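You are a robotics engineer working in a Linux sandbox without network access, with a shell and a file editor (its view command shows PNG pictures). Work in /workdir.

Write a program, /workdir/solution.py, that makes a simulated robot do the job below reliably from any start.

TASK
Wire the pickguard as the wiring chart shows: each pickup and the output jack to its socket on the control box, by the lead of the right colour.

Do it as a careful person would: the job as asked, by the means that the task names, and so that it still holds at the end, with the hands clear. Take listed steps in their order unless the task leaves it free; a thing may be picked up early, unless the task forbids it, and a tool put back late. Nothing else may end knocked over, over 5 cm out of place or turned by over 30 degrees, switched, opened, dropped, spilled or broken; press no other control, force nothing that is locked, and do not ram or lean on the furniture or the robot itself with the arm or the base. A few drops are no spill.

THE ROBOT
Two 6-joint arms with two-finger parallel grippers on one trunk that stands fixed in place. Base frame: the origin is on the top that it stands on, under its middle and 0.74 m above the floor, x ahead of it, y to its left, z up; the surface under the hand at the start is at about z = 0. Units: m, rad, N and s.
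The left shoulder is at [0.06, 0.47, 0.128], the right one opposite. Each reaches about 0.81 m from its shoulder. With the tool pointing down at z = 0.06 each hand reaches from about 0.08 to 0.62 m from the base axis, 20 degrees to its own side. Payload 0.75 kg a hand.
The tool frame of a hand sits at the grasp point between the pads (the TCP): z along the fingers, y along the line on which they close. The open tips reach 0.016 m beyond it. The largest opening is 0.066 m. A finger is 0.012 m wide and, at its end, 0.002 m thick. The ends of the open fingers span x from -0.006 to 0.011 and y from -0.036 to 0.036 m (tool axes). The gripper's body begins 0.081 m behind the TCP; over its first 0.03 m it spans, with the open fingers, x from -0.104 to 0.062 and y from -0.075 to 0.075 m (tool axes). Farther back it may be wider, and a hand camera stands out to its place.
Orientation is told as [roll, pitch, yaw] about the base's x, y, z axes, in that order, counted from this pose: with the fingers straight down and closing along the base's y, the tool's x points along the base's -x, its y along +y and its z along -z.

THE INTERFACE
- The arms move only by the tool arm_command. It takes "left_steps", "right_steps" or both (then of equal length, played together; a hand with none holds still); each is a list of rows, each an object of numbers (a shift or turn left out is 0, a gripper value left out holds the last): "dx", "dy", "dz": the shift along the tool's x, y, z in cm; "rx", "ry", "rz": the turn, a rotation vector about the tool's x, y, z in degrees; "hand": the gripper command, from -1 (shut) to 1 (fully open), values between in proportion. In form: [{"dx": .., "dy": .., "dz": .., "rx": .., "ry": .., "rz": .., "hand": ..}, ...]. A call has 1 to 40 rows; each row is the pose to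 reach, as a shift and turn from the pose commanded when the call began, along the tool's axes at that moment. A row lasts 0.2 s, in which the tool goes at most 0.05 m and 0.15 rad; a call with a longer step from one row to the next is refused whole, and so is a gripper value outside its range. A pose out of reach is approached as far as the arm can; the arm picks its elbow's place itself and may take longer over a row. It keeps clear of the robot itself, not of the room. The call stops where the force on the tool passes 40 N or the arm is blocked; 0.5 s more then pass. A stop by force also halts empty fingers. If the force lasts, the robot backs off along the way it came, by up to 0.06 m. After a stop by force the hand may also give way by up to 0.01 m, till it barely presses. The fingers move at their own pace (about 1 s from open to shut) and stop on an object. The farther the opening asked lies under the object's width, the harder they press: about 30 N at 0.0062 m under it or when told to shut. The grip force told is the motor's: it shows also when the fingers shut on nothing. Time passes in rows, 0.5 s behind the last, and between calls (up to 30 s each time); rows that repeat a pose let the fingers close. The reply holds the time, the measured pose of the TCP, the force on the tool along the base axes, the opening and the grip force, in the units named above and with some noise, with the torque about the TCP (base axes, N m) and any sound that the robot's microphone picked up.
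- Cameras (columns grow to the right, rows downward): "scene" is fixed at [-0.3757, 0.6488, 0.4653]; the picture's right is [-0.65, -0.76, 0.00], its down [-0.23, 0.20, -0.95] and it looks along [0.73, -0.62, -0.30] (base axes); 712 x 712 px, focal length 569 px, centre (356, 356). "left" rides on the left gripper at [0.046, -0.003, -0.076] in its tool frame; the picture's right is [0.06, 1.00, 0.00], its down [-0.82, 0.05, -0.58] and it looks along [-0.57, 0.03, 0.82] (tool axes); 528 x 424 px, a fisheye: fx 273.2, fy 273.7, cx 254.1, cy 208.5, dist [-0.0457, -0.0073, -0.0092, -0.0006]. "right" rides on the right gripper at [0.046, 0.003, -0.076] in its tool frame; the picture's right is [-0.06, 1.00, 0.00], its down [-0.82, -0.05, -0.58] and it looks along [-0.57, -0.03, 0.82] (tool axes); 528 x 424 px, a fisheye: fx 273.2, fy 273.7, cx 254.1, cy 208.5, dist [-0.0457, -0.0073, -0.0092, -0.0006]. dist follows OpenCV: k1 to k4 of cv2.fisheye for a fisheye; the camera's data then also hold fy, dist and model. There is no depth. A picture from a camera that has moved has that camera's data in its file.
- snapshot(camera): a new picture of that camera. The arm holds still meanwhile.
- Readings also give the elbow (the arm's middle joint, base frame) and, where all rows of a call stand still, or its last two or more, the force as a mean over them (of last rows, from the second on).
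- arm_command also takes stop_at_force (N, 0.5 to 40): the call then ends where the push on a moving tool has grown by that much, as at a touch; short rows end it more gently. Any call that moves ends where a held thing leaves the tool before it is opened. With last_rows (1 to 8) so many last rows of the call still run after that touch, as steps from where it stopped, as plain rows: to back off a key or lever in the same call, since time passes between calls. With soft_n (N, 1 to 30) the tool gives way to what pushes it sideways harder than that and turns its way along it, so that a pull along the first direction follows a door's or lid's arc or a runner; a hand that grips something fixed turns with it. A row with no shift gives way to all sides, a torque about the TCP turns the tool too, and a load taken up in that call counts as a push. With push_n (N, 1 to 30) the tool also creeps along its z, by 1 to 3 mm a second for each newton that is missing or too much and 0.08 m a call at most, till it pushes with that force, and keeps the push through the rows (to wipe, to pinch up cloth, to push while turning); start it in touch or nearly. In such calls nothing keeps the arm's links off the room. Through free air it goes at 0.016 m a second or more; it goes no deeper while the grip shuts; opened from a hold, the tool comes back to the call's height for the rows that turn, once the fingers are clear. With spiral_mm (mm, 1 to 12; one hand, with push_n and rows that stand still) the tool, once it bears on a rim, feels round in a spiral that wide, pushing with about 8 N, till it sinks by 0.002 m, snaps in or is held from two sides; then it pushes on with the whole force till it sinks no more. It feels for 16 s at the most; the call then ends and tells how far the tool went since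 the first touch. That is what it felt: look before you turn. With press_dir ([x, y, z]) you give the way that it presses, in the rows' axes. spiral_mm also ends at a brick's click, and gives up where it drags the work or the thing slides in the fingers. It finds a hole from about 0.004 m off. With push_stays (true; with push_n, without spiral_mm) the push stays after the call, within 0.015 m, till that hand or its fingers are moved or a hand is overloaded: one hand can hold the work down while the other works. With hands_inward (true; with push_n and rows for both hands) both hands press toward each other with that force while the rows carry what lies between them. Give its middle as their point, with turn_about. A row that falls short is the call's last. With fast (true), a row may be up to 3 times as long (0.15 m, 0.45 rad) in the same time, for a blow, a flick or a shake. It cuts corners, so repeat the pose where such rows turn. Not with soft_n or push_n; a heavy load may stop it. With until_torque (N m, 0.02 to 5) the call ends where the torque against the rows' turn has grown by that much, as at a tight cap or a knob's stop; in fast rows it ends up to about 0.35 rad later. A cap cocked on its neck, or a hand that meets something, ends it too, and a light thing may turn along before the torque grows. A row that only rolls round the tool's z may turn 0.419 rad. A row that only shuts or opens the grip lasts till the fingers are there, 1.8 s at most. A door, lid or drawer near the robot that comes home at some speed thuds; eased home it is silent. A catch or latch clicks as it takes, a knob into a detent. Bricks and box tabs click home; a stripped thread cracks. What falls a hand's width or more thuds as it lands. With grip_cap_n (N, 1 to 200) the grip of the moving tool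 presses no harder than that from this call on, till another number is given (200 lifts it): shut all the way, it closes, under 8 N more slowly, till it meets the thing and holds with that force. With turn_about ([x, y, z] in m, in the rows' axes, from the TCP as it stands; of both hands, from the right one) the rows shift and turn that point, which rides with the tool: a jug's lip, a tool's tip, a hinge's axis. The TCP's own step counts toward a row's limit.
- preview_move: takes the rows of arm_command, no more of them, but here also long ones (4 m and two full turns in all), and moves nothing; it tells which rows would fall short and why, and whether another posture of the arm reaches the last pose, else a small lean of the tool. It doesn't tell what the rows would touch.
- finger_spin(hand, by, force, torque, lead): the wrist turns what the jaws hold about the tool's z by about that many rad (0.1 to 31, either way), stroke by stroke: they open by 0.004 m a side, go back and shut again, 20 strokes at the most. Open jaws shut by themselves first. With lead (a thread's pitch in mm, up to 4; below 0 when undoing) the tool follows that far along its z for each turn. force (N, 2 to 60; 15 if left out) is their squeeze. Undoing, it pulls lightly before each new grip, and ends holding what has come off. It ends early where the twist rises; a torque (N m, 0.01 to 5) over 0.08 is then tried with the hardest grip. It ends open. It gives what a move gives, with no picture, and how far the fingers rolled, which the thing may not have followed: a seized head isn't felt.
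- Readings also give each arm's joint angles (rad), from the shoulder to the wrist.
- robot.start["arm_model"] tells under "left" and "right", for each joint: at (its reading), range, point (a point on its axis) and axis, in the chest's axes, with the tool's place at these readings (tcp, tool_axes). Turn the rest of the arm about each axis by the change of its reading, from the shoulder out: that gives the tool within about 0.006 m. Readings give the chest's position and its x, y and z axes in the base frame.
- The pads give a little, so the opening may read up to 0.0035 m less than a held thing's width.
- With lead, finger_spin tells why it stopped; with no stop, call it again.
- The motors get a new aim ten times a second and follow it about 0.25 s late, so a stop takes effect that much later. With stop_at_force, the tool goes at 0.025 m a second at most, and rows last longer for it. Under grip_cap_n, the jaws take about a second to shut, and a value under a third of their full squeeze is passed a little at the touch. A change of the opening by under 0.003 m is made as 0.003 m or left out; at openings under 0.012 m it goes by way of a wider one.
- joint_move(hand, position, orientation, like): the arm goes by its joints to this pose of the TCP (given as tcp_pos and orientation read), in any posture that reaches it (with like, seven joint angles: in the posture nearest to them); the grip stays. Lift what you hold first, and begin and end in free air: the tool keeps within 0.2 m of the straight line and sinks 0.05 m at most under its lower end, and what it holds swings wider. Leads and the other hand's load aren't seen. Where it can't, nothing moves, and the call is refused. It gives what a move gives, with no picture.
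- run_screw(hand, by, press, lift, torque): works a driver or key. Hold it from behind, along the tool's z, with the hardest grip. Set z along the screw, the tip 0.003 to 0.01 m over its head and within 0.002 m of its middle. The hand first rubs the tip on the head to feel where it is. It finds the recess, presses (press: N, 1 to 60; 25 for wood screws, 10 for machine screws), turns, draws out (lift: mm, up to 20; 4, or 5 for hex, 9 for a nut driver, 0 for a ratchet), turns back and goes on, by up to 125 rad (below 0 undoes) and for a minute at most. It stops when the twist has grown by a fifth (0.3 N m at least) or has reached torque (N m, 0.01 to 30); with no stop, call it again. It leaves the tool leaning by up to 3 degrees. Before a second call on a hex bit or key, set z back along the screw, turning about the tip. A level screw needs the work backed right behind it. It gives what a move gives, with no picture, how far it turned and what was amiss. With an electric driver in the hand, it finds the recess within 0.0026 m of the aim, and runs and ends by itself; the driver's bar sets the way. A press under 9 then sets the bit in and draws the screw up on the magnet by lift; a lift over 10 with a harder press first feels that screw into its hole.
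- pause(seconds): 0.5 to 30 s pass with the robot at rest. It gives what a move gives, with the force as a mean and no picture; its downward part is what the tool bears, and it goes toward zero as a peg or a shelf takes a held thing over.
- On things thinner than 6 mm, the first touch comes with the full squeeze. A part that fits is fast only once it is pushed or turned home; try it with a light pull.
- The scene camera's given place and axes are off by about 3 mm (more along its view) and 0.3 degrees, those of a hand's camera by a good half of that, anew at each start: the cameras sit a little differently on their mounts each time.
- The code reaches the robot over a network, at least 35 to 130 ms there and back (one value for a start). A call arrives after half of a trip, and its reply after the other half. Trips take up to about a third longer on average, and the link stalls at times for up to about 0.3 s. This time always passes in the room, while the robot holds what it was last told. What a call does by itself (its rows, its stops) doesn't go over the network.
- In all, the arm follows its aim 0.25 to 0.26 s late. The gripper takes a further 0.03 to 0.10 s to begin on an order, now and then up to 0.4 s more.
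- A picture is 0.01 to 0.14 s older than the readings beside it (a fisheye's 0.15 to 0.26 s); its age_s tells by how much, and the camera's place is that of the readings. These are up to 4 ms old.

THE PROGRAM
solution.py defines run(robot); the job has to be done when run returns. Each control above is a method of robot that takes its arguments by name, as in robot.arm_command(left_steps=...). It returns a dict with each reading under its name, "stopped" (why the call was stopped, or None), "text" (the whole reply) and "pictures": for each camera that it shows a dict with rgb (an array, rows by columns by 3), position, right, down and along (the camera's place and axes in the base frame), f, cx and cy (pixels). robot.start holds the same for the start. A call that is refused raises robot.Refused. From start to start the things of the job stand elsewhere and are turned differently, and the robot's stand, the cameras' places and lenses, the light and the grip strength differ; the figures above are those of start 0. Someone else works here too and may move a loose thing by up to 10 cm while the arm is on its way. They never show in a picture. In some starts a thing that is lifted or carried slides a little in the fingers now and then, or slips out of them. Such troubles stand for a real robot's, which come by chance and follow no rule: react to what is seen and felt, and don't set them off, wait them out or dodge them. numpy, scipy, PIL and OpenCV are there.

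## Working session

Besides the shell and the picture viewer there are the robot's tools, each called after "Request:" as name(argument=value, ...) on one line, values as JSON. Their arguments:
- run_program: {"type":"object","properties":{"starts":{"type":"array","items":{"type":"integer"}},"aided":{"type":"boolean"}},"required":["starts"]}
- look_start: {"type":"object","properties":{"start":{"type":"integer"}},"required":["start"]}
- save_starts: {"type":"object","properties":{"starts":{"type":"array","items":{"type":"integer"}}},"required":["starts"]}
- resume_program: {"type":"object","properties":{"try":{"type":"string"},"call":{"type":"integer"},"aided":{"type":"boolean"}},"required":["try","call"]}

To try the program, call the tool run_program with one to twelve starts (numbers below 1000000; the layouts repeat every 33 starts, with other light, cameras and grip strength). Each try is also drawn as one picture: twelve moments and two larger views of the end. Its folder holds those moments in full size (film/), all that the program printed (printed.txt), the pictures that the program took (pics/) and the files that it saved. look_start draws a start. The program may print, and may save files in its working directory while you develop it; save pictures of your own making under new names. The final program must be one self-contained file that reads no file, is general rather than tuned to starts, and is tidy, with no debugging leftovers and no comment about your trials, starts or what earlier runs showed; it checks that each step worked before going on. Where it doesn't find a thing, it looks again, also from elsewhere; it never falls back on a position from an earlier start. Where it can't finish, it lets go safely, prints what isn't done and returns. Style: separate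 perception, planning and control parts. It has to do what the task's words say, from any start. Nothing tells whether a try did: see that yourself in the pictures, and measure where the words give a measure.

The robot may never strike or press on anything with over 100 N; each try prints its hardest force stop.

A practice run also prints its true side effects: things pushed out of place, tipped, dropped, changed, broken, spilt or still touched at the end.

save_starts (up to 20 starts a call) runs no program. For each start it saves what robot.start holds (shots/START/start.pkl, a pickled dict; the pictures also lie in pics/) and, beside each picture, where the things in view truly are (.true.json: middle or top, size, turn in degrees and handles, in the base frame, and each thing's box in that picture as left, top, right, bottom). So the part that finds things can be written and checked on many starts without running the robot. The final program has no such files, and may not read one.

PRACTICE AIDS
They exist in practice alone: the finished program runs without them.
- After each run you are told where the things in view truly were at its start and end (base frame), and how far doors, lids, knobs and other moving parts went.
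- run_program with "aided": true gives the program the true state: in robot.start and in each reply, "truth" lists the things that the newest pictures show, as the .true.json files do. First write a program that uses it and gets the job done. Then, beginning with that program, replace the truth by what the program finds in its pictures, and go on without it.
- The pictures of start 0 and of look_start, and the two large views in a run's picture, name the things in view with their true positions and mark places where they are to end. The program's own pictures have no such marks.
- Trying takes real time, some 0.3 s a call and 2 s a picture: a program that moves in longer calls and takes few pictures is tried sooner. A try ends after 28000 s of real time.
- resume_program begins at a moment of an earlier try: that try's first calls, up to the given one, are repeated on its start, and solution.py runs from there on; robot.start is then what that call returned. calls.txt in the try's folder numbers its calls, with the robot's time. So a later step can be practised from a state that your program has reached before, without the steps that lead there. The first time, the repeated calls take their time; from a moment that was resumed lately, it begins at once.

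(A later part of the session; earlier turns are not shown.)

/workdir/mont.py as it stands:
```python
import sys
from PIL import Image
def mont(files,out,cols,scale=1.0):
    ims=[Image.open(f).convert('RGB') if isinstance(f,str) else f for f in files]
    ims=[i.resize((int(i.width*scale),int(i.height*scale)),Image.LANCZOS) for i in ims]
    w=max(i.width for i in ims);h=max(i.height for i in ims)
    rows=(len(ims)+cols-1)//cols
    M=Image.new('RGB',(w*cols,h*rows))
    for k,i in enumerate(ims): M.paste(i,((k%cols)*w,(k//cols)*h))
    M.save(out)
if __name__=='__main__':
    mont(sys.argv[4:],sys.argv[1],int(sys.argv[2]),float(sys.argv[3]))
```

```bash
cd /workdir; python3 mont.py v/b.png 5 0.7 $(for i in $(seq 12 34); do echo shots/$i/pics/000_right.png; done); cat > lay.py <<'E'
import json,glob,pickle,numpy as np
from PIL import Image,ImageDraw
ims=[]
for s in range(35):
    T={}
    for c in ['scene','right','left']:
        for t in json.load(open(f'shots/{s}/pics/000_{c}.true.json'))['things']:
            T[(t['name'],tuple(t['centre']))]=t
    d=pickle.load(open(f'shots/{s}/start.pkl','rb'))
    print(s,'cam',d['pictures']['scene']['position'].round(2),'R',d['right_tcp_pos'],'L',d['left_tcp_pos'], 'f',d['pictures']['right']['f'])
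    print('   ',' | '.join(f"{t['name'][0]} {t['centre'][0]:.3f},{t['centre'][1]:.3f},{t['centre'][2]:.3f} {t['yaw']:.0f}" for t in T.values() if 'plug' in t['name']), [t['centre'] for t in T.values() if 'rest' in t['name']])
print(set(k[0] for k in T))
E
python3 lay.py
```

```text
0 cam [-0.38  0.65  0.47] R [0.3109, -0.3152, 0.27] L [0.3965, 0.4706, 0.2648] f 273.2
    w 0.191,0.035,0.005 108 | w 0.178,0.075,0.005 107 | y 0.226,-0.045,0.005 33 | y 0.261,-0.022,0.005 33 | b 0.245,-0.151,0.005 -27 | b 0.282,-0.170,0.005 -27 | r 0.203,-0.461,0.005 60 | r 0.224,-0.425,0.005 60 [[0.435, 0.31, 0.004]]
1 cam [-0.05 -0.91  0.42] R [0.2932, -0.2985, 0.3173] L [0.3954, 0.4707, 0.2032] f 273.2
    w 0.391,0.183,0.005 108 | w 0.377,0.223,0.005 108 | y 0.232,-0.063,0.005 25 | y 0.270,-0.045,0.005 25 | b 0.248,-0.303,0.005 21 | b 0.288,-0.288,0.005 21 | r 0.237,-0.499,0.005 115 | r 0.219,-0.461,0.005 115 [[0.435, 0.31, 0.004]]
2 cam [ 0.1  -0.96  0.48] R [0.3232, -0.3352, 0.3158] L [0.395, 0.4708, 0.2032] f 273.2
    w 0.167,0.023,0.005 83 | w 0.172,0.065,0.005 83 | y 0.206,-0.050,0.005 -17 | y 0.246,-0.063,0.005 -17 | b 0.249,-0.297,0.005 -30 | b 0.286,-0.318,0.005 -30 | r 0.413,-0.500,0.005 100 | r 0.405,-0.458,0.005 100 [[0.435, 0.31, 0.004]]
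3 cam [-0.04 -0.92  0.51] R [0.3095, -0.356, 0.2943] L [0.3966, 0.47, 0.288] f 273.2
    w 0.274,0.069,0.005 99 | w 0.267,0.110,0.005 99 | y 0.244,-0.059,0.005 -20 | y 0.283,-0.073,0.005 -20 | b 0.216,-0.316,0.005 16 | b 0.257,-0.304,0.005 16 | r 0.331,-0.536,0.005 85 | r 0.334,-0.495,0.005 85 []
4 cam [ 0.15 -0.89  0.52] R [0.2971, -0.2944, 0.3075] L [0.3969, 0.4695, 0.3021] f 273.2
    w 0.164,-0.004,0.005 113 | w 0.147,0.034,0.005 113 | y 0.246,-0.074,0.005 -22 | y 0.285,-0.089,0.005 -22 | b 0.198,-0.222,0.005 -6 | b 0.240,-0.226,0.005 -6 | r 0.296,-0.420,0.005 123 | r 0.272,-0.385,0.005 123 [[0.435, 0.31, 0.004]]
5 cam [-0.08 -0.95  0.48] R [0.3627, -0.4014, 0.3015] L [0.3965, 0.4705, 0.2958] f 273.2
    w 0.285,0.099,0.005 117 | w 0.266,0.136,0.005 117 | y 0.196,-0.016,0.005 -17 | b 0.210,-0.238,0.005 -15 | b 0.250,-0.249,0.005 -15 | r 0.223,-0.546,0.005 84 | r 0.228,-0.504,0.005 84 [[0.385, 0.26, 0.004]]
6 cam [-0.34  0.65  0.56] R [0.3094, -0.3645, 0.337] L [0.3952, 0.4697, 0.2031] f 273.2
    w 0.200,0.054,0.005 63 | w 0.219,0.091,0.005 63 | y 0.200,-0.037,0.005 -18 | y 0.239,-0.050,0.005 -18 | b 0.239,-0.212,0.005 -18 | b 0.279,-0.225,0.005 -18 | r 0.230,-0.510,0.005 117 | r 0.211,-0.473,0.005 117 []
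7 cam [-0.34  0.65  0.54] R [0.3211, -0.4091, 0.3154] L [0.3954, 0.4699, 0.2033] f 273.2
    w 0.169,-0.014,0.005 123 | w 0.146,0.021,0.005 123 | y 0.242,-0.121,0.005 32 | y 0.277,-0.099,0.005 32 | b 0.198,-0.242,0.005 3 | b 0.240,-0.240,0.005 3 | r 0.242,-0.522,0.005 84 | r 0.246,-0.480,0.005 84 []
8 cam [ 0.06 -0.98  0.38] R [0.3396, -0.4371, 0.3118] L [0.3967, 0.4697, 0.3068] f 273.2
    w 0.334,0.079,0.005 113 | w 0.318,0.118,0.005 112 | y 0.136,-0.146,0.005 -13 | y 0.177,-0.156,0.005 -13 | b 0.203,-0.320,0.005 33 | b 0.239,-0.298,0.005 33 | r 0.254,-0.478,0.005 115 | r 0.236,-0.440,0.005 115 [[0.385, 0.26, 0.004]]
9 cam [ 0.11 -1.    0.34] R [0.3174, -0.3867, 0.3249] L [0.3952, 0.471, 0.2029] f 273.2
    w 0.269,0.143,0.005 100 | w 0.262,0.184,0.005 100 | y 0.237,-0.001,0.005 -35 | y 0.271,-0.025,0.005 -35 | b 0.230,-0.292,0.005 33 | b 0.266,-0.269,0.005 33 | r 0.402,-0.503,0.005 112 | r 0.386,-0.464,0.005 112 [[0.435, 0.31, 0.004]]
10 cam [ 0.1  -0.88  0.5 ] R [0.2975, -0.3358, 0.3557] L [0.3951, 0.4711, 0.2032] f 273.2
    w 0.373,0.180,0.005 101 | w 0.364,0.221,0.005 101 | y 0.228,0.008,0.005 38 | y 0.261,0.034,0.005 38 | b 0.199,-0.185,0.005 -3 | b 0.241,-0.187,0.005 -3 | r 0.246,-0.456,0.005 68 | r 0.262,-0.417,0.005 68 [[0.435, 0.31, 0.004]]
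11 cam [ 0.12 -0.93  0.34] R [0.27, -0.3789, 0.3491] L [0.3948, 0.4708, 0.2036] f 273.2
    w 0.325,0.172,0.005 124 | w 0.301,0.207,0.005 124 | y 0.163,-0.035,0.005 -39 | y 0.195,-0.062,0.005 -39 | b 0.230,-0.223,0.005 -29 | b 0.267,-0.244,0.005 -29 | r 0.287,-0.465,0.005 96 | r 0.282,-0.423,0.005 96 [[0.435, 0.31, 0.004]]
12 cam [-0.   -0.94  0.59] R [0.2739, -0.3978, 0.298] L [0.3964, 0.4698, 0.2919] f 273.2
    w 0.356,0.115,0.005 98 | w 0.351,0.157,0.005 98 | y 0.120,-0.152,0.005 36 | y 0.154,-0.128,0.005 36 | b 0.208,-0.313,0.005 1 | b 0.250,-0.312,0.005 1 | r 0.220,-0.550,0.005 107 | r 0.208,-0.510,0.005 107 [[0.385, 0.26, 0.004]]
13 cam [-0.08 -0.89  0.46] R [0.3522, -0.3757, 0.2613] L [0.3963, 0.4698, 0.2557] f 273.2
    w 0.147,-0.035,0.005 71 | w 0.161,0.005,0.005 71 | y 0.248,-0.163,0.005 29 | y 0.285,-0.142,0.005 29 | b 0.237,-0.349,0.005 16 | b 0.278,-0.337,0.005 16 | r 0.279,-0.488,0.005 71 | r 0.293,-0.448,0.005 71 []
14 cam [-0.1  -0.87  0.34] R [0.3116, -0.4437, 0.3002] L [0.3968, 0.47, 0.2939] f 273.2
    w 0.351,0.150,0.005 127 | w 0.325,0.183,0.005 127 | y 0.155,-0.068,0.005 23 | y 0.194,-0.052,0.005 23 | b 0.253,-0.243,0.005 -1 | b 0.295,-0.243,0.005 -1 | r 0.220,-0.463,0.005 63 | r 0.239,-0.425,0.005 63 [[0.435, 0.31, 0.004]]
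15 cam [-0.39 -1.46  0.81] R [0.3451, -0.4456, 0.3215] L [0.2881, 0.0066, 0.2311] f 273.2
    w 0.195,0.097,0.005 102 | w 0.186,0.138,0.005 102 | y 0.171,0.019,0.005 9 | y 0.212,0.026,0.005 9 | b 0.255,-0.328,0.005 12 | b 0.296,-0.319,0.005 12 | r 0.322,-0.462,0.005 124 | r 0.299,-0.428,0.005 122 []
16 cam [ 0.07 -0.88  0.53] R [0.2692, -0.3203, 0.3365] L [0.3948, 0.4711, 0.2032] f 273.2
    w 0.159,0.114,0.005 69 | w 0.174,0.153,0.005 69 | y 0.193,0.013,0.005 -29 | y 0.229,-0.007,0.005 -29 | b 0.193,-0.231,0.005 -25 | b 0.231,-0.249,0.005 -25 | r 0.203,-0.431,0.005 92 | r 0.201,-0.389,0.005 92 [[0.385, 0.31, 0.004]]
17 cam [-0.01 -0.94  0.4 ] R [0.2928, -0.3632, 0.3131] L [0.3969, 0.4712, 0.3065] f 273.2
    w 0.311,0.149,0.005 121 | w 0.290,0.186,0.005 121 | y 0.248,0.010,0.005 -1 | y 0.290,0.009,0.005 -1 | b 0.243,-0.170,0.005 20 | b 0.283,-0.156,0.005 20 | r 0.366,-0.504,0.005 99 | r 0.359,-0.462,0.005 99 [[0.435, 0.31, 0.004]]
18 cam [ 0.1  -0.95  0.34] R [0.2529, -0.3339, 0.3653] L [0.2884, 0.0022, 0.2316] f 273.2
    w 0.388,0.134,0.005 58 | w 0.411,0.170,0.005 58 | y 0.156,-0.067,0.005 31 | y 0.192,-0.045,0.005 31 | b 0.222,-0.174,0.005 -13 | b 0.262,-0.184,0.005 -13 | r 0.180,-0.405,0.005 121 | r 0.158,-0.369,0.005 121 []
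19 cam [ 0.11 -0.9   0.51] R [0.3352, -0.3702, 0.2617] L [0.2886, 0.0019, 0.2313] f 273.2
    w 0.193,0.124,0.005 130 | w 0.166,0.157,0.005 130 | y 0.204,0.066,0.005 -23 | y 0.243,0.049,0.005 -23 | b 0.234,-0.266,0.005 0 | b 0.276,-0.267,0.005 0 | r 0.243,-0.460,0.005 61 | r 0.263,-0.423,0.005 61 []
20 cam [ 0.   -0.93  0.33] R [0.2943, -0.2969, 0.3114] L [0.2881, 0.0015, 0.2308] f 273.2
    w 0.184,0.111,0.005 116 | w 0.166,0.149,0.005 116 | y 0.160,-0.104,0.005 35 | y 0.195,-0.080,0.005 35 | b 0.231,-0.245,0.005 -28 | b 0.268,-0.264,0.005 -28 | r 0.238,-0.450,0.005 55 | r 0.262,-0.415,0.005 55 []
21 cam [ 0.09 -0.81  0.63] R [0.295, -0.2971, 0.3499] L [0.2887, 0.007, 0.2309] f 273.2
    w 0.154,0.006,0.005 117 | w 0.135,0.044,0.005 117 | y 0.154,-0.075,0.005 8 | y 0.196,-0.069,0.005 8 | b 0.253,-0.176,0.005 -22 | b 0.292,-0.192,0.005 -22 | r 0.154,-0.365,0.005 99 | r 0.147,-0.324,0.005 99 []
22 cam [-0.37  0.69  0.49] R [0.3192, -0.3703, 0.3058] L [0.397, 0.4698, 0.3001] f 273.2
    w 0.222,0.148,0.005 80 | w 0.229,0.189,0.005 80 | y 0.228,-0.068,0.005 -30 | y 0.264,-0.090,0.005 -30 | b 0.196,-0.162,0.005 -7 | b 0.238,-0.168,0.005 -8 | r 0.366,-0.464,0.005 55 | r 0.390,-0.429,0.005 55 [[0.435, 0.31, 0.004]]
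23 cam [ 0.02 -0.93  0.39] R [0.3731, -0.3628, 0.2556] L [0.2891, 0.0019, 0.2346] f 273.2
    w 0.388,0.094,0.005 78 | w 0.396,0.136,0.005 78 | y 0.246,0.055,0.005 27 | y 0.284,0.074,0.005 27 | b 0.217,-0.222,0.005 39 | b 0.250,-0.196,0.005 39 | r 0.201,-0.365,0.005 106 | r 0.189,-0.324,0.005 106 []
24 cam [ 0.15 -0.89  0.52] R [0.3666, -0.3659, 0.2719] L [0.3964, 0.471, 0.2674] f 273.2
    w 0.374,0.194,0.005 101 | w 0.366,0.235,0.005 101 | y 0.168,-0.061,0.005 -26 | y 0.206,-0.079,0.005 -26 | b 0.219,-0.187,0.005 17 | b 0.259,-0.175,0.005 17 | r 0.208,-0.424,0.005 103 | r 0.198,-0.383,0.005 103 [[0.435, 0.31, 0.004]]
25 cam [ 0.1  -0.91  0.4 ] R [0.3089, -0.4421, 0.2841] L [0.3965, 0.4697, 0.2778] f 273.2
    w 0.258,0.119,0.005 103 | w 0.248,0.159,0.005 103 | y 0.188,-0.051,0.005 -25 | y 0.226,-0.069,0.005 -25 | b 0.250,-0.309,0.005 -7 | b 0.292,-0.316,0.005 -2 | r 0.173,-0.389,0.005 65 | r 0.197,-0.346,0.005 57 [[0.435, 0.31, 0.004]]
26 cam [ 0.06 -1.    0.38] R [0.3105, -0.4192, 0.2584] L [0.396, 0.4703, 0.2515] f 273.2
    w 0.273,0.092,0.005 74 | w 0.285,0.133,0.005 74 | y 0.179,-0.093,0.005 -2 | y 0.221,-0.094,0.005 -2 | b 0.219,-0.223,0.005 -15 | b 0.259,-0.234,0.005 -15 | r 0.228,-0.546,0.005 64 | r 0.246,-0.508,0.005 64 []
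27 cam [-0.06 -0.85  0.55] R [0.3598, -0.4245, 0.2647] L [0.3962, 0.469, 0.2586] f 273.2
    w 0.262,0.165,0.005 65 | w 0.280,0.203,0.005 65 | y 0.203,0.013,0.005 4 | b 0.252,-0.238,0.005 9 | b 0.294,-0.232,0.005 9 | r 0.249,-0.495,0.005 86 | r 0.252,-0.453,0.005 86 [[0.435, 0.31, 0.004]]
28 cam [-0.39  0.67  0.36] R [0.3324, -0.4694, 0.3498] L [0.3953, 0.4707, 0.2031] f 273.2
    w 0.208,0.123,0.005 70 | w 0.222,0.162,0.005 70 | y 0.164,-0.027,0.005 -24 | y 0.203,-0.044,0.005 -24 | b 0.187,-0.186,0.005 16 | b 0.227,-0.175,0.005 16 | r 0.325,-0.462,0.005 126 | r 0.300,-0.428,0.005 126 [[0.435, 0.31, 0.004]]
29 cam [ 0.15 -0.95  0.42] R [0.2947, -0.2972, 0.2999] L [0.3966, 0.4697, 0.2951] f 273.2
    w 0.186,-0.008,0.005 107 | w 0.174,0.032,0.005 107 | y 0.258,-0.084,0.005 -3 | y 0.300,-0.086,0.005 -3 | b 0.242,-0.237,0.005 11 | b 0.284,-0.230,0.005 10 | r 0.220,-0.470,0.005 53 | r 0.245,-0.436,0.005 53 [[0.435, 0.31, 0.004]]
30 cam [0.12 0.66 0.38] R [0.3297, -0.3361, 0.2888] L [0.2883, 0.0074, 0.2317] f 273.2
    w 0.245,0.152,0.005 61 | w 0.265,0.189,0.005 61 | y 0.190,-0.013,0.005 3 | y 0.232,-0.010,0.005 3 | b 0.203,-0.249,0.005 8 | b 0.245,-0.243,0.005 8 | r 0.279,-0.467,0.005 77 | r 0.289,-0.426,0.005 77 []
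31 cam [-0.36  0.61  0.57] R [0.3681, -0.4156, 0.2562] L [0.3961, 0.4697, 0.2497] f 273.2
    w 0.200,0.135,0.005 108 | w 0.187,0.175,0.005 108 | y 0.203,0.033,0.005 32 | y 0.238,0.056,0.005 32 | b 0.227,-0.242,0.005 -11 | b 0.269,-0.250,0.005 -11 | r 0.179,-0.371,0.005 82 | r 0.185,-0.328,0.005 82 [[0.435, 0.31, 0.004]]
32 cam [-0.31  0.68  0.52] R [0.2916, -0.3852, 0.2611] L [0.3962, 0.4696, 0.2552] f 273.2
    w 0.350,0.131,0.005 116 | w 0.332,0.169,0.005 116 | y 0.159,-0.051,0.005 23 | y 0.198,-0.035,0.005 23 | b 0.254,-0.241,0.005 24 | b 0.293,-0.224,0.005 24 | r 0.158,-0.367,0.005 86 | r 0.161,-0.325,0.005 86 [[0.435, 0.31, 0.004]]
33 cam [ 0.14 -0.93  0.43] R [0.3407, -0.3708, 0.2968] L [0.2888, 0.0045, 0.2313] f 273.2
    w 0.191,0.035,0.005 108 | w 0.178,0.075,0.005 108 | y 0.226,-0.045,0.005 33 | y 0.261,-0.022,0.005 33 | b 0.245,-0.151,0.005 -27 | b 0.282,-0.170,0.005 -27 | r 0.203,-0.461,0.005 60 | r 0.224,-0.425,0.005 60 []
34 cam [-0.14 -0.86  0.46] R [0.283, -0.365, 0.3] L [0.3966, 0.4709, 0.2949] f 273.2
    w 0.391,0.183,0.005 108 | w 0.377,0.223,0.005 108 | y 0.232,-0.063,0.005 25 | y 0.270,-0.045,0.005 25 | b 0.248,-0.303,0.005 21 | b 0.288,-0.288,0.005 21 | r 0.237,-0.499,0.005 115 | r 0.219,-0.461,0.005 115 [[0.435, 0.31, 0.004]]
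{'blue plug', 'red plug', 'long tone bar', 'yellow lead', 'short tone bar', 'plate rest', 'white lead', 'bridge plate', 'yellow plug', 'red lead', 'blue lead', 'white plug'}
```

View /workdir/v/b.png

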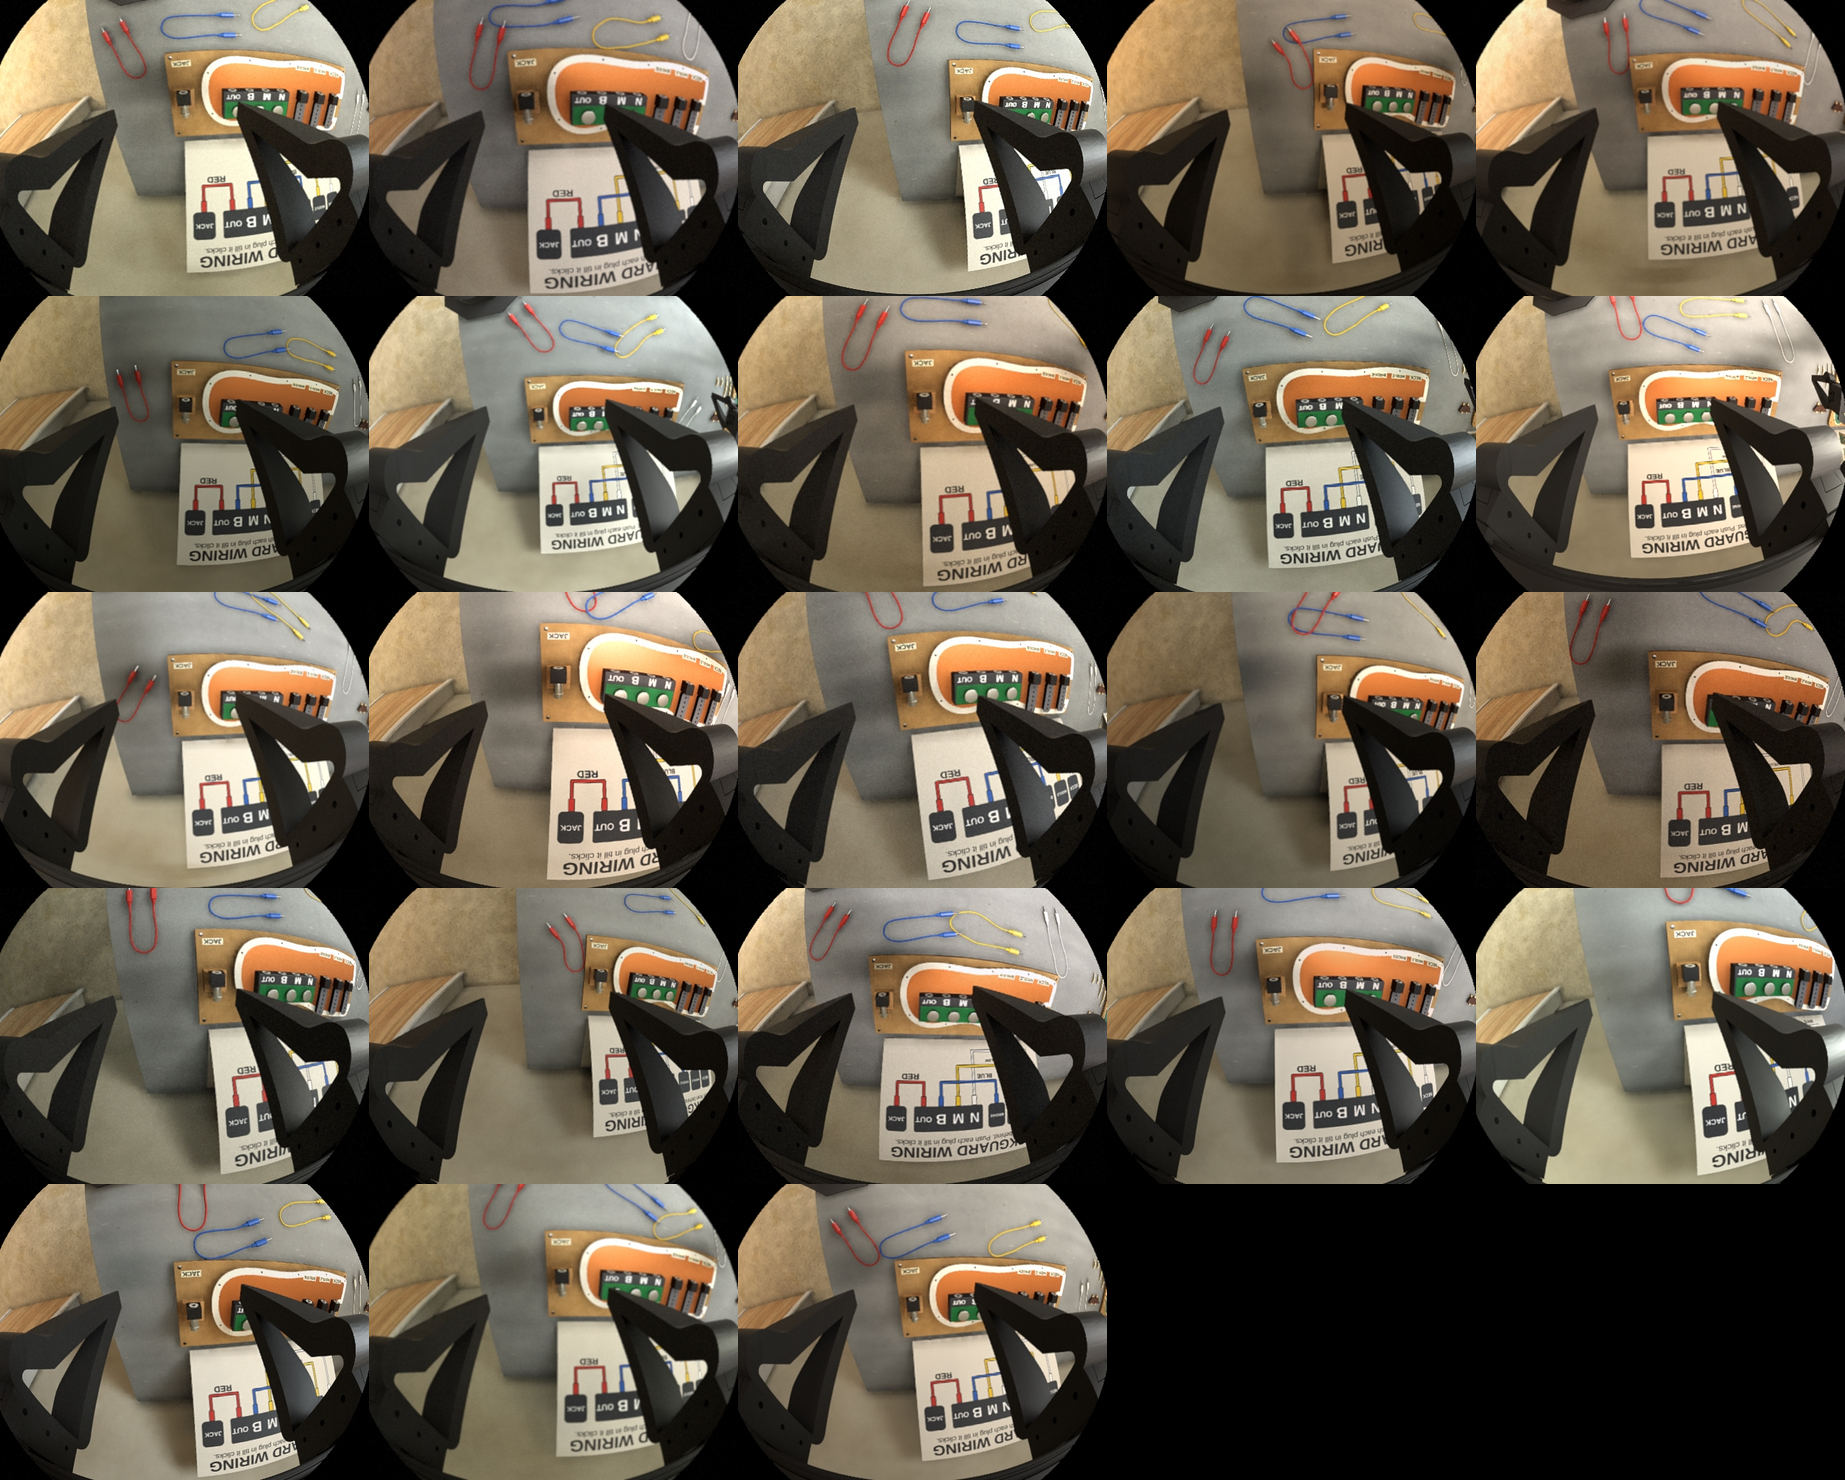

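```bash
cd /workdir
cat > explore_lib.py <<'E'
import numpy as np, pickle, time
from scipy.spatial.transform import Rotation as Rot
R0=np.diag([-1.,1,-1])
def oR(o): return Rot.from_euler('xyz',o).as_matrix()@R0
class B:
    def __init__(s,robot):
        s.r=robot; s.last=robot.start; s.log=[]
    def pose(s,h): return np.array(s.last[h+'_tcp_pos']),oR(s.last[h+'_orientation'])
    def rec(s,tag,r):
        s.last=r if 'right_tcp_pos' in r else s.last
        s.log.append((tag,r)); return r
    def go(s,h,p,R,hand=None,v=0.04,w=0.12,hold=1,**k):
        p0,Rm=s.pose(h)
        d=Rm.T@(np.array(p)-p0); rv=Rot.from_matrix(Rm.T@R).as_rotvec()
        n=int(max(1,np.ceil(np.linalg.norm(d)/v),np.ceil(np.linalg.norm(rv)/w)))
        rows=[]
        for i in list(range(1,n+1))+[n]*hold:
            a=d*i/n*100;b=np.degrees(rv)*i/n
            row=dict(dx=a[0],dy=a[1],dz=a[2],rx=b[0],ry=b[1],rz=b[2])
            row={k_:float(x) for k_,x in row.items()}
            if hand is not None: row['hand']=hand
            rows.append(row)
        r=s.rec('go',s.r.arm_command(**{h+'_steps':rows},**k))
        p1,R1=s.pose(h)
        print('go',h,np.round(p,3),'err',np.round((p1-p)*1000,1),np.round(np.degrees(Rot.from_matrix(R1@R.T).as_rotvec()),1),'F',r[h+'_force'],'t',r['time'],r['stopped'],list(r.get('pictures',{})))
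        return r
    def snap(s,c):
        return s.rec('snap',s.r.snapshot(camera=c))
    def save(s): pickle.dump(s.log,open('log.pkl','wb'))
E
cat explore_lib.py > solution.py; cat >> solution.py <<'E'
def run(robot):
    b=B(robot)
    print(robot.start.get('truth'))
    first=True
    for p,o in [((0.33,-0.30,0.2),(0,0,0)),((0.33,-0.2,0.2),(0,0,0)),((0.33,-0.1,0.2),(0,0,0)),((0.33,0,0.2),(0,0,0)),
                ((0.35,0,0.1),(0,0,0)),((0.35,-0.1,0.1),(0,0,0)),((0.35,-0.2,0.1),(0,0,0)),((0.35,-0.3,0.1),(0,0,0)),
                ((0.37,-0.33,0.05),(0,0,0)),((0.37,-0.2,0.05),(0,0,0)),((0.37,-0.1,0.05),(0,0,0)),((0.37,-0.0,0.05),(0,0,0)),
                ((0.30,-0.1,0.08),(0,-0.5,0)),((0.30,-0.25,0.08),(0,-0.5,0)),
                ((0.27,-0.16,0.10),(0,0,0)),((0.27,-0.16,0.05),(0,0,1.1)),((0.225,-0.425,0.10),(0,0,0)),((0.225,-0.425,0.04),(0,0,-0.5)),((0.225,-0.425,0.15),(0,0,0))]:
        r=b.go('right',p,oR(o))
        if first: print(r['text'])
        r=b.go('right',p,oR(o))
        r=b.snap('right')
        if first: print(r['text'], r.keys())
        first=False
    b.save()
E
```

```text
(no output)
```

Request:
run_program(starts=[0], aided=true)

```text
start 0: the program ran to its end; ended at 54 s after 57 calls; force stops 0; side effects: none; picture: runs/005_start0/film.png
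truly, at the start (base frame, m): white lead middle [0.28, 0.086, 0.002]; white plug middle [0.191, 0.035, 0.005], turned 108.0 degrees; white plug middle [0.178, 0.075, 0.005], turned 107.0 degrees; yellow lead middle [0.288, -0.111, 0.002]; yellow plug middle [0.226, -0.045, 0.005], turned 33.0 degrees; yellow plug middle [0.261, -0.022, 0.005], turned 33.0 degrees; blue lead middle [0.227, -0.23, 0.002]; blue plug middle [0.245, -0.151, 0.005], turned -27.0 degrees; blue plug middle [0.282, -0.17, 0.005], turned -27.0 degrees; red lead middle [0.277, -0.479, 0.002]; red plug middle [0.203, -0.461, 0.005], turned 60.0 degrees; red plug middle [0.224, -0.425, 0.005], turned 60.0 degrees; long tone bar middle [0.315, 0.37, 0.007], turned 0.0 degrees; bridge plate middle [0.435, 0.31, 0.01], turned 0.0 degrees; plate rest middle [0.435, 0.31, 0.004], turned -90.0 degrees; short tone bar middle [0.305, 0.33, 0.006], turned 0.0 degrees
truly, at the end (base frame, m): white lead middle [0.28, 0.086, 0.002]; white plug middle [0.191, 0.035, 0.005], turned 108.0 degrees; white plug middle [0.178, 0.075, 0.005], turned 107.0 degrees; yellow lead middle [0.288, -0.111, 0.002]; yellow plug middle [0.226, -0.045, 0.005], turned 33.0 degrees; yellow plug middle [0.261, -0.022, 0.005], turned 33.0 degrees; blue lead middle [0.227, -0.23, 0.002]; blue plug middle [0.245, -0.151, 0.005], turned -27.0 degrees; blue plug middle [0.282, -0.17, 0.005], turned -27.0 degrees; red lead middle [0.277, -0.479, 0.002]; red plug middle [0.203, -0.461, 0.005], turned 60.0 degrees; red plug middle [0.224, -0.425, 0.005], turned 60.0 degrees; long tone bar middle [0.315, 0.37, 0.007], turned 0.0 degrees; bridge plate middle [0.435, 0.31, 0.01], turned 0.0 degrees; plate rest middle [0.435, 0.31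, 0.004], turned -90.0 degrees; short tone bar middle [0.305, 0.33, 0.006], turned 0.0 degrees
] err [-0.2 -0.6  0.5] [ 0.3 -0.1  0.1] F [5.0, 4.2, -2.1] t 17.8 None []
go right [ 0.35 -0.3   0.1 ] err [0.4 0.8 1.7] [ 0.4 -0.1  0. ] F [8.4, 5.2, 0.0] t 19.4 None []
go right [ 0.35 -0.3   0.1 ] err [0.1 0.6 1.3] [ 0.4 -0.1  0. ] F [6.3, 3.0, 1.9] t 20.4 None []
go right [ 0.37 -0.33  0.05] err [-0.5  0.8  5.4] [ 0.1 -0.8 -0.1] F [1.1, 0.7, 4.7] t 21.8 None []
go right [ 0.37 -0.33  0.05] err [-0.6 -1.4 -1.6] [-0.1  0.3  0.1] F [-2.7, -1.3, 2.8] t 22.9 None []
go right [ 0.37 -0.2   0.05] err [-0.2  0.3 -4.3] [-0.5  0.2  0.3] F [-6.7, -5.9, 0.2] t 24.6 None []
go right [ 0.37 -0.2   0.05] err [-0.3  0.8 -4. ] [-0.4  0.3  0.2] F [2.1, 1.7, -2.2] t 25.7 None []
go right [ 0.37 -0.1   0.05] err [ 0.8 -1.8  6.2] [ 0.5 -0.6 -0.1] F [-6.8, -9.4, -0.5] t 27.2 None []
go right [ 0.37 -0.1   0.05] err [ 0.7 -1.9 -0.2] [-0.3  0.1 -0.1] F [-7.4, -9.4, 0.2] t 28.2 None []
go right [ 0.37 -0.    0.05] err [-0.9  0.2  0.4] [-0.1  0.1  0.1] F [-4.2, -7.5, 0.5] t 29.8 None []
go right [ 0.37 -0.    0.05] err [0.1 0.4 0.4] [0. 0. 0.] F [-2.8, -6.1, 1.4] t 30.8 None []
go right [ 0.3  -0.1   0.08] err [ 2.2  2.3 -7.8] [-0.7  0.2 -0.2] F [4.6, 10.7, -2.0] t 32.7 None []
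go right [ 0.3  -0.1   0.08] err [ 0.7 -1.1 -0.6] [ 0.1 -0.1 -0.3] F [4.5, 10.9, -2.7] t 33.7 None []
go right [ 0.3  -0.25  0.08] err [-3.1  2.4  3.4] [ 0.7 -0.1  0.1] F [4.5, 6.8, -0.7] t 35.5 None []
go right [ 0.3  -0.25  0.08] err [ 0.4 -0.3  3.3] [ 0.5 -0.3  0.1] F [-0.7, -0.3, 2.5] t 36.5 None []
go right [ 0.27 -0.16  0.1 ] err [ 0.7 -3.6 -1.7] [-0.1  0.1  0.5] F [-4.7, -6.7, -2.6] t 38.5 None []
go right [ 0.27 -0.16  0.1 ] err [ 0.7 -0.7  0.2] [ 0.1 -0.  -0.4] F [-4.5, -6.5, -0.8] t 39.5 None []
go right [ 0.27 -0.16  0.05] err [1.6 2.4 2.6] [ 0.3 -0.1 -0.1] F [1.3, 0.4, 3.4] t 42.5 None []
go right [ 0.27 -0.16  0.05] err [0.5 0.9 0.5] [-0.1  0.2 -0. ] F [1.2, 0.9, 3.5] t 43.5 None []
go right [ 0.225 -0.425  0.1  ] err [-0.2 -0.6 -2.6] [ 0.2 -0.1  0.5] F [6.6, 2.0, -0.5] t 46.4 None []
go right [ 0.225 -0.425  0.1  ] err [-3.  -0.8 -2.5] [-0.2  0.6 -0.2] F [2.4, 0.1, -5.2] t 47.6 None []
go right [ 0.225 -0.425  0.04 ] err [4.4 2.5 5.5] [ 0.4 -0.8  0.2] F [0.3, 0.8, 4.9] t 49.5 None []
go right [ 0.225 -0.425  0.04 ] err [-0.7  0.3 -0.6] [ 0.   0.  -0.3] F [0.5, 0.2, 4.1] t 50.6 None []
go right [ 0.225 -0.425  0.15 ] err [-2.4 -1.  -4.5] [-0.3  1.   0. ] F [1.0, -0.2, -5.5] t 52.5 None []
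go right [ 0.225 -0.425  0.15 ] err [-0.7  0.4 -0.8] [-0.1  0.1 -0.1] F [1.0, 0.5, -2.9] t 53.5 None []
```

```bash
cd /workdir; ls runs/005_start0 runs/005_start0/pics | head -60; head -c 6000 runs/005_start0/printed.txt | cut -c1-600; head -5 runs/005_start0/calls.txt | cut -c1-300
```

```text
runs/005_start0:
calls.txt
film
film.png
log.pkl
pics
printed.txt
solution.py

runs/005_start0/pics:
000_left.json
000_left.png
000_right.json
000_right.png
000_scene.json
000_scene.png
003_right.json
003_right.png
006_right.json
006_right.png
010_right.json
010_right.png
013_right.json
013_right.png
017_right.json
017_right.png
020_right.json
020_right.png
024_right.json
024_right.png
027_right.json
027_right.png
031_right.json
031_right.png
034_right.json
034_right.png
038_right.json
038_right.png
041_right.json
041_right.png
045_right.json
045_right.png
048_right.json
048_right.png
052_right.json
052_right.png
055_right.json
055_right.png
059_right.json
059_right.png
062_right.json
062_right.png
066_right.json
066_right.png
[{'name': 'white lead', 'centre': [0.28, 0.086, 0.002], 'corners': [[0.199, 0.082, 0.005], [0.211, 0.041, 0.005], [0.345, 0.092, 0.002], [0.339, 0.12, 0.002]], 'top_z': 0.005}, {'name': 'white plug', 'centre': [0.191, 0.035, 0.005], 'size': [0.01, 0.01, 0.047], 'yaw': 108.0, 'tilt': 90, 'foot_top_z': [0.0, 0.01]}, {'name': 'white plug', 'centre': [0.178, 0.075, 0.005], 'size': [0.01, 0.01, 0.047], 'yaw': 107.0, 'tilt': 90, 'foot_top_z': [0.0, 0.01]}, {'name': 'yellow lead', 'centre': [0.288, -0.111, 0.002], 'corners': [[0.238, -0.063, 0.005], [0.303, -0.165, 0.002], [0.328, -0.148, 0.002], [0.
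go right [ 0.33 -0.3   0.2 ] err [1.9 0.4 2.7] [ 0.4 -0.4  0.1] F [-0.2, -0.8, 4.0] t 1.2 None []
time: 1.2
left_tcp_pos: [0.3963, 0.4706, 0.2649]
left_orientation: [-0.002, 0.014, -0.002]
left_force: [-2.7, -0.6, -1.9]
left_ft_torque: [-0.09, -0.21, -0.02]
left_gripper_width: 0.066
left_finger_force: 0.0
left_joint angles: [-0.002, -0.061, 0.0, 1.52, 0.002, 1.698, -0.005]
left_elbow: [0.1011, 0.4699, 0.4311]
right_tcp_pos: [0.3319, -0.2996, 0.2027]
right_orientation: [0.007, -0.007, 0.002]
right_force: [-0.2, -0.8, 4.0]
right_ft_torque: [-0.09, 0.29, -0.03]
right_gripper_width: 0.066
right_finger_force: 0.0
right_joint angles: [0.557, -0.127, 0.0, 1.801, 0.002, 1.461, 0.555]
right_elbow: [0.078, -0.459, 0.433]
right joints allow a turn about the tool's z of: [2.443, -3.491]
chest position: [0.0002, -0.0002, 0.1281]
chest axes: [[1.0, 0.0, 0.0], [0.0, 1.0, 0.0], [0.0, 0.0, 1.0]]
go right [ 0.33 -0.3   0.2 ] err [ 0.6 -0.9 -0.5] [0.1 0.1 0.1] F [1.5, 0.8, 3.1] t 2.3 None []
taken dict_keys(['stopped', 'text', 'taken', 'truth', 'pictures'])
go right [ 0.33 -0.2   0.2 ] err [-2.4 -0.3 -4.3] [-0.5  0.3 -0.2] F [-6.2, -6.9, -4.6] t 3.8 None []
go right [ 0.33 -0.2   0.2 ] err [-0.5  0.  -0.4] [-0.3  0.2 -0.2] F [-5.1, -3.5, -2.0] t 4.8 None []
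go right [ 0.33 -0.1   0.2 ] err [ 1.1 -0.9  0.4] [ 0.  -0.2  0.4] F [-5.8, -9.7, -5.3] t 6.3 None []
go right [ 0.33 -0.1   0.2 ] err [ 0.6 -0.4  0.4] [-0.  -0.2 -0.2] F [-6.7, -10.5, -4.7] t 7.4 None []
go right [0.33 0.   0.2 ] err [-0.8 -0.6 -0.4] [ 0.  -0.1  0.1] F [-4.3, -6.3, -1.7] t 9.0 None []
go right [0.33 0.   0.2 ] err [-1.  -1.   0.6] [-0.1 -0.   0.1] F [-2.4, -3.9, 0.1] t 10.0 None []
go right [0.35 0.   0.1 ] err [ 0.7  0.4 -7.1] [-0.8  0.6  0. ] F [7.7, 13.1, 2.4] t 11.6 None []
go right [0.35 0.   0.1 ] err [ 0.4 -0.1 -6.1] [-0.4  0.3  0. ] F [12.2, 19.6, 1.4] t 12.6 None []
go right [ 0.35 -0.1   0.1 ] err [0.2 0.1 2.5] [ 0.2 -0.  -0.4] F [9.8, 11.5, 0.0] t 14.2 None []
go right [ 0.35 -0.1   0.1 ] err [-0.2 -0.7  1.7] [ 0.2  0.1 -0.1] F [7.8, 10.7, 1.2] t 15.2 None []
go right [ 0.35 -0.2   0.1 ] err [-0.5 -0.2  0.4] [0.4 0.  0. ] F [8.0, 7.6, -0.8] t 16.8 None []
go right [ 0.35 -0.2   0.1 ] err [-0.2 -0.6  0.5] [ 0.3 -0.1  0.1] F [5.0, 4.2, -2.1] t 17.8 None []
go right [ 0.35 -0.3   0.1 ] err [0.4 0.8 1.7] [ 0.4 -0.1  0. ] F [8.4, 5.2, 0.0] t 19.4 None []
go right [ 0.35 -0.3   0.1 ] err [0.1 0.6 1.3] [ 0.4 -0.1  0. ] F [6.3, 3.0, 1.9] t 20.4 None []
go right [ 0.37 -0.33  0.05] err [-0.5  0.8  5.4] [ 0.1 -0.8 -0.1] F [1.1, 0.7, 4.7] t 21.8 None []
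go right [ 0.37 -0.33  0.05] err [-0.6 -1.4 -1.6] [-0.1  0.3  0.1] F [-2.7, -1.3, 2.8] t 22.9 None []
go right [ 0.37 -0.2   0.05] err [-0.2  0.3 -4.3] [-0.5  0.2  0.3] F [-6.7, -5.9, 0.2] t 24.6 None []
go right [ 0.37 -0.2   0.05] err [-0.3  0.8 -4. ] [-0.4  0.3  0.2] F [2.1, 1.7, -2.2] t 25.7 None []
go right [ 0.37 -0.1   0.05] err [ 0.8 -1.8  6.2] [ 0.5 -0.6 -0.1] F [-6.8, -9.4, -0.5] t 27.2 None []
go right [ 0.37 -0.1   0.05] err [ 0.7 -1.9 -0.2] [-0.3  0.1 -0.1] F [-7.4, -9.4, 0.2] t 28.2 None []
go right [ 0.37 -0.    0.05] err [-0.9  0.2  0.4] [-0.1  0.1  0.1] F [-4.2, -7.5, 0.5] t 29.8 None []
go right [ 0.37 -0.    0.05] err [0.1 0.4 0.4] [0. 0. 0.] F [-2.8, -6.1, 1.4] t 30.8 None []
go right [ 0.3  -0.1   0.08] err [ 2.2  2.3 -7.8] [-0.7  0.2 -0.2] F [4.6, 10.7, -2.0] t 32.7 None []
go right [ 0.3  -0.1   0.08] err [ 0.7 -1.1 -0.6] [ 0.1 -0.1 -0.3] F [4.5, 10.9, -2.7] t 33.7 None []
go right [ 0.3  -0.25  0.08] err [-3.1  2.4  3.4] [ 0.7 -0.1  0.1] F [4.5, 6.8, -0.7] t 35.5 None []
go right [ 0.3  -0.25  0.08] err [ 0.4 -0.3  3.3] 
1 1.2 s arm_command
2 2.3 s arm_command
3 2.4 s snapshot
4 3.8 s arm_command
5 4.8 s arm_command
```

```bash
cd /workdir; python3 mont.py v/b.png 4 0.95 $(ls runs/005_start0/pics/*_right.png | tail -19)
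```

```text
(no output)
```

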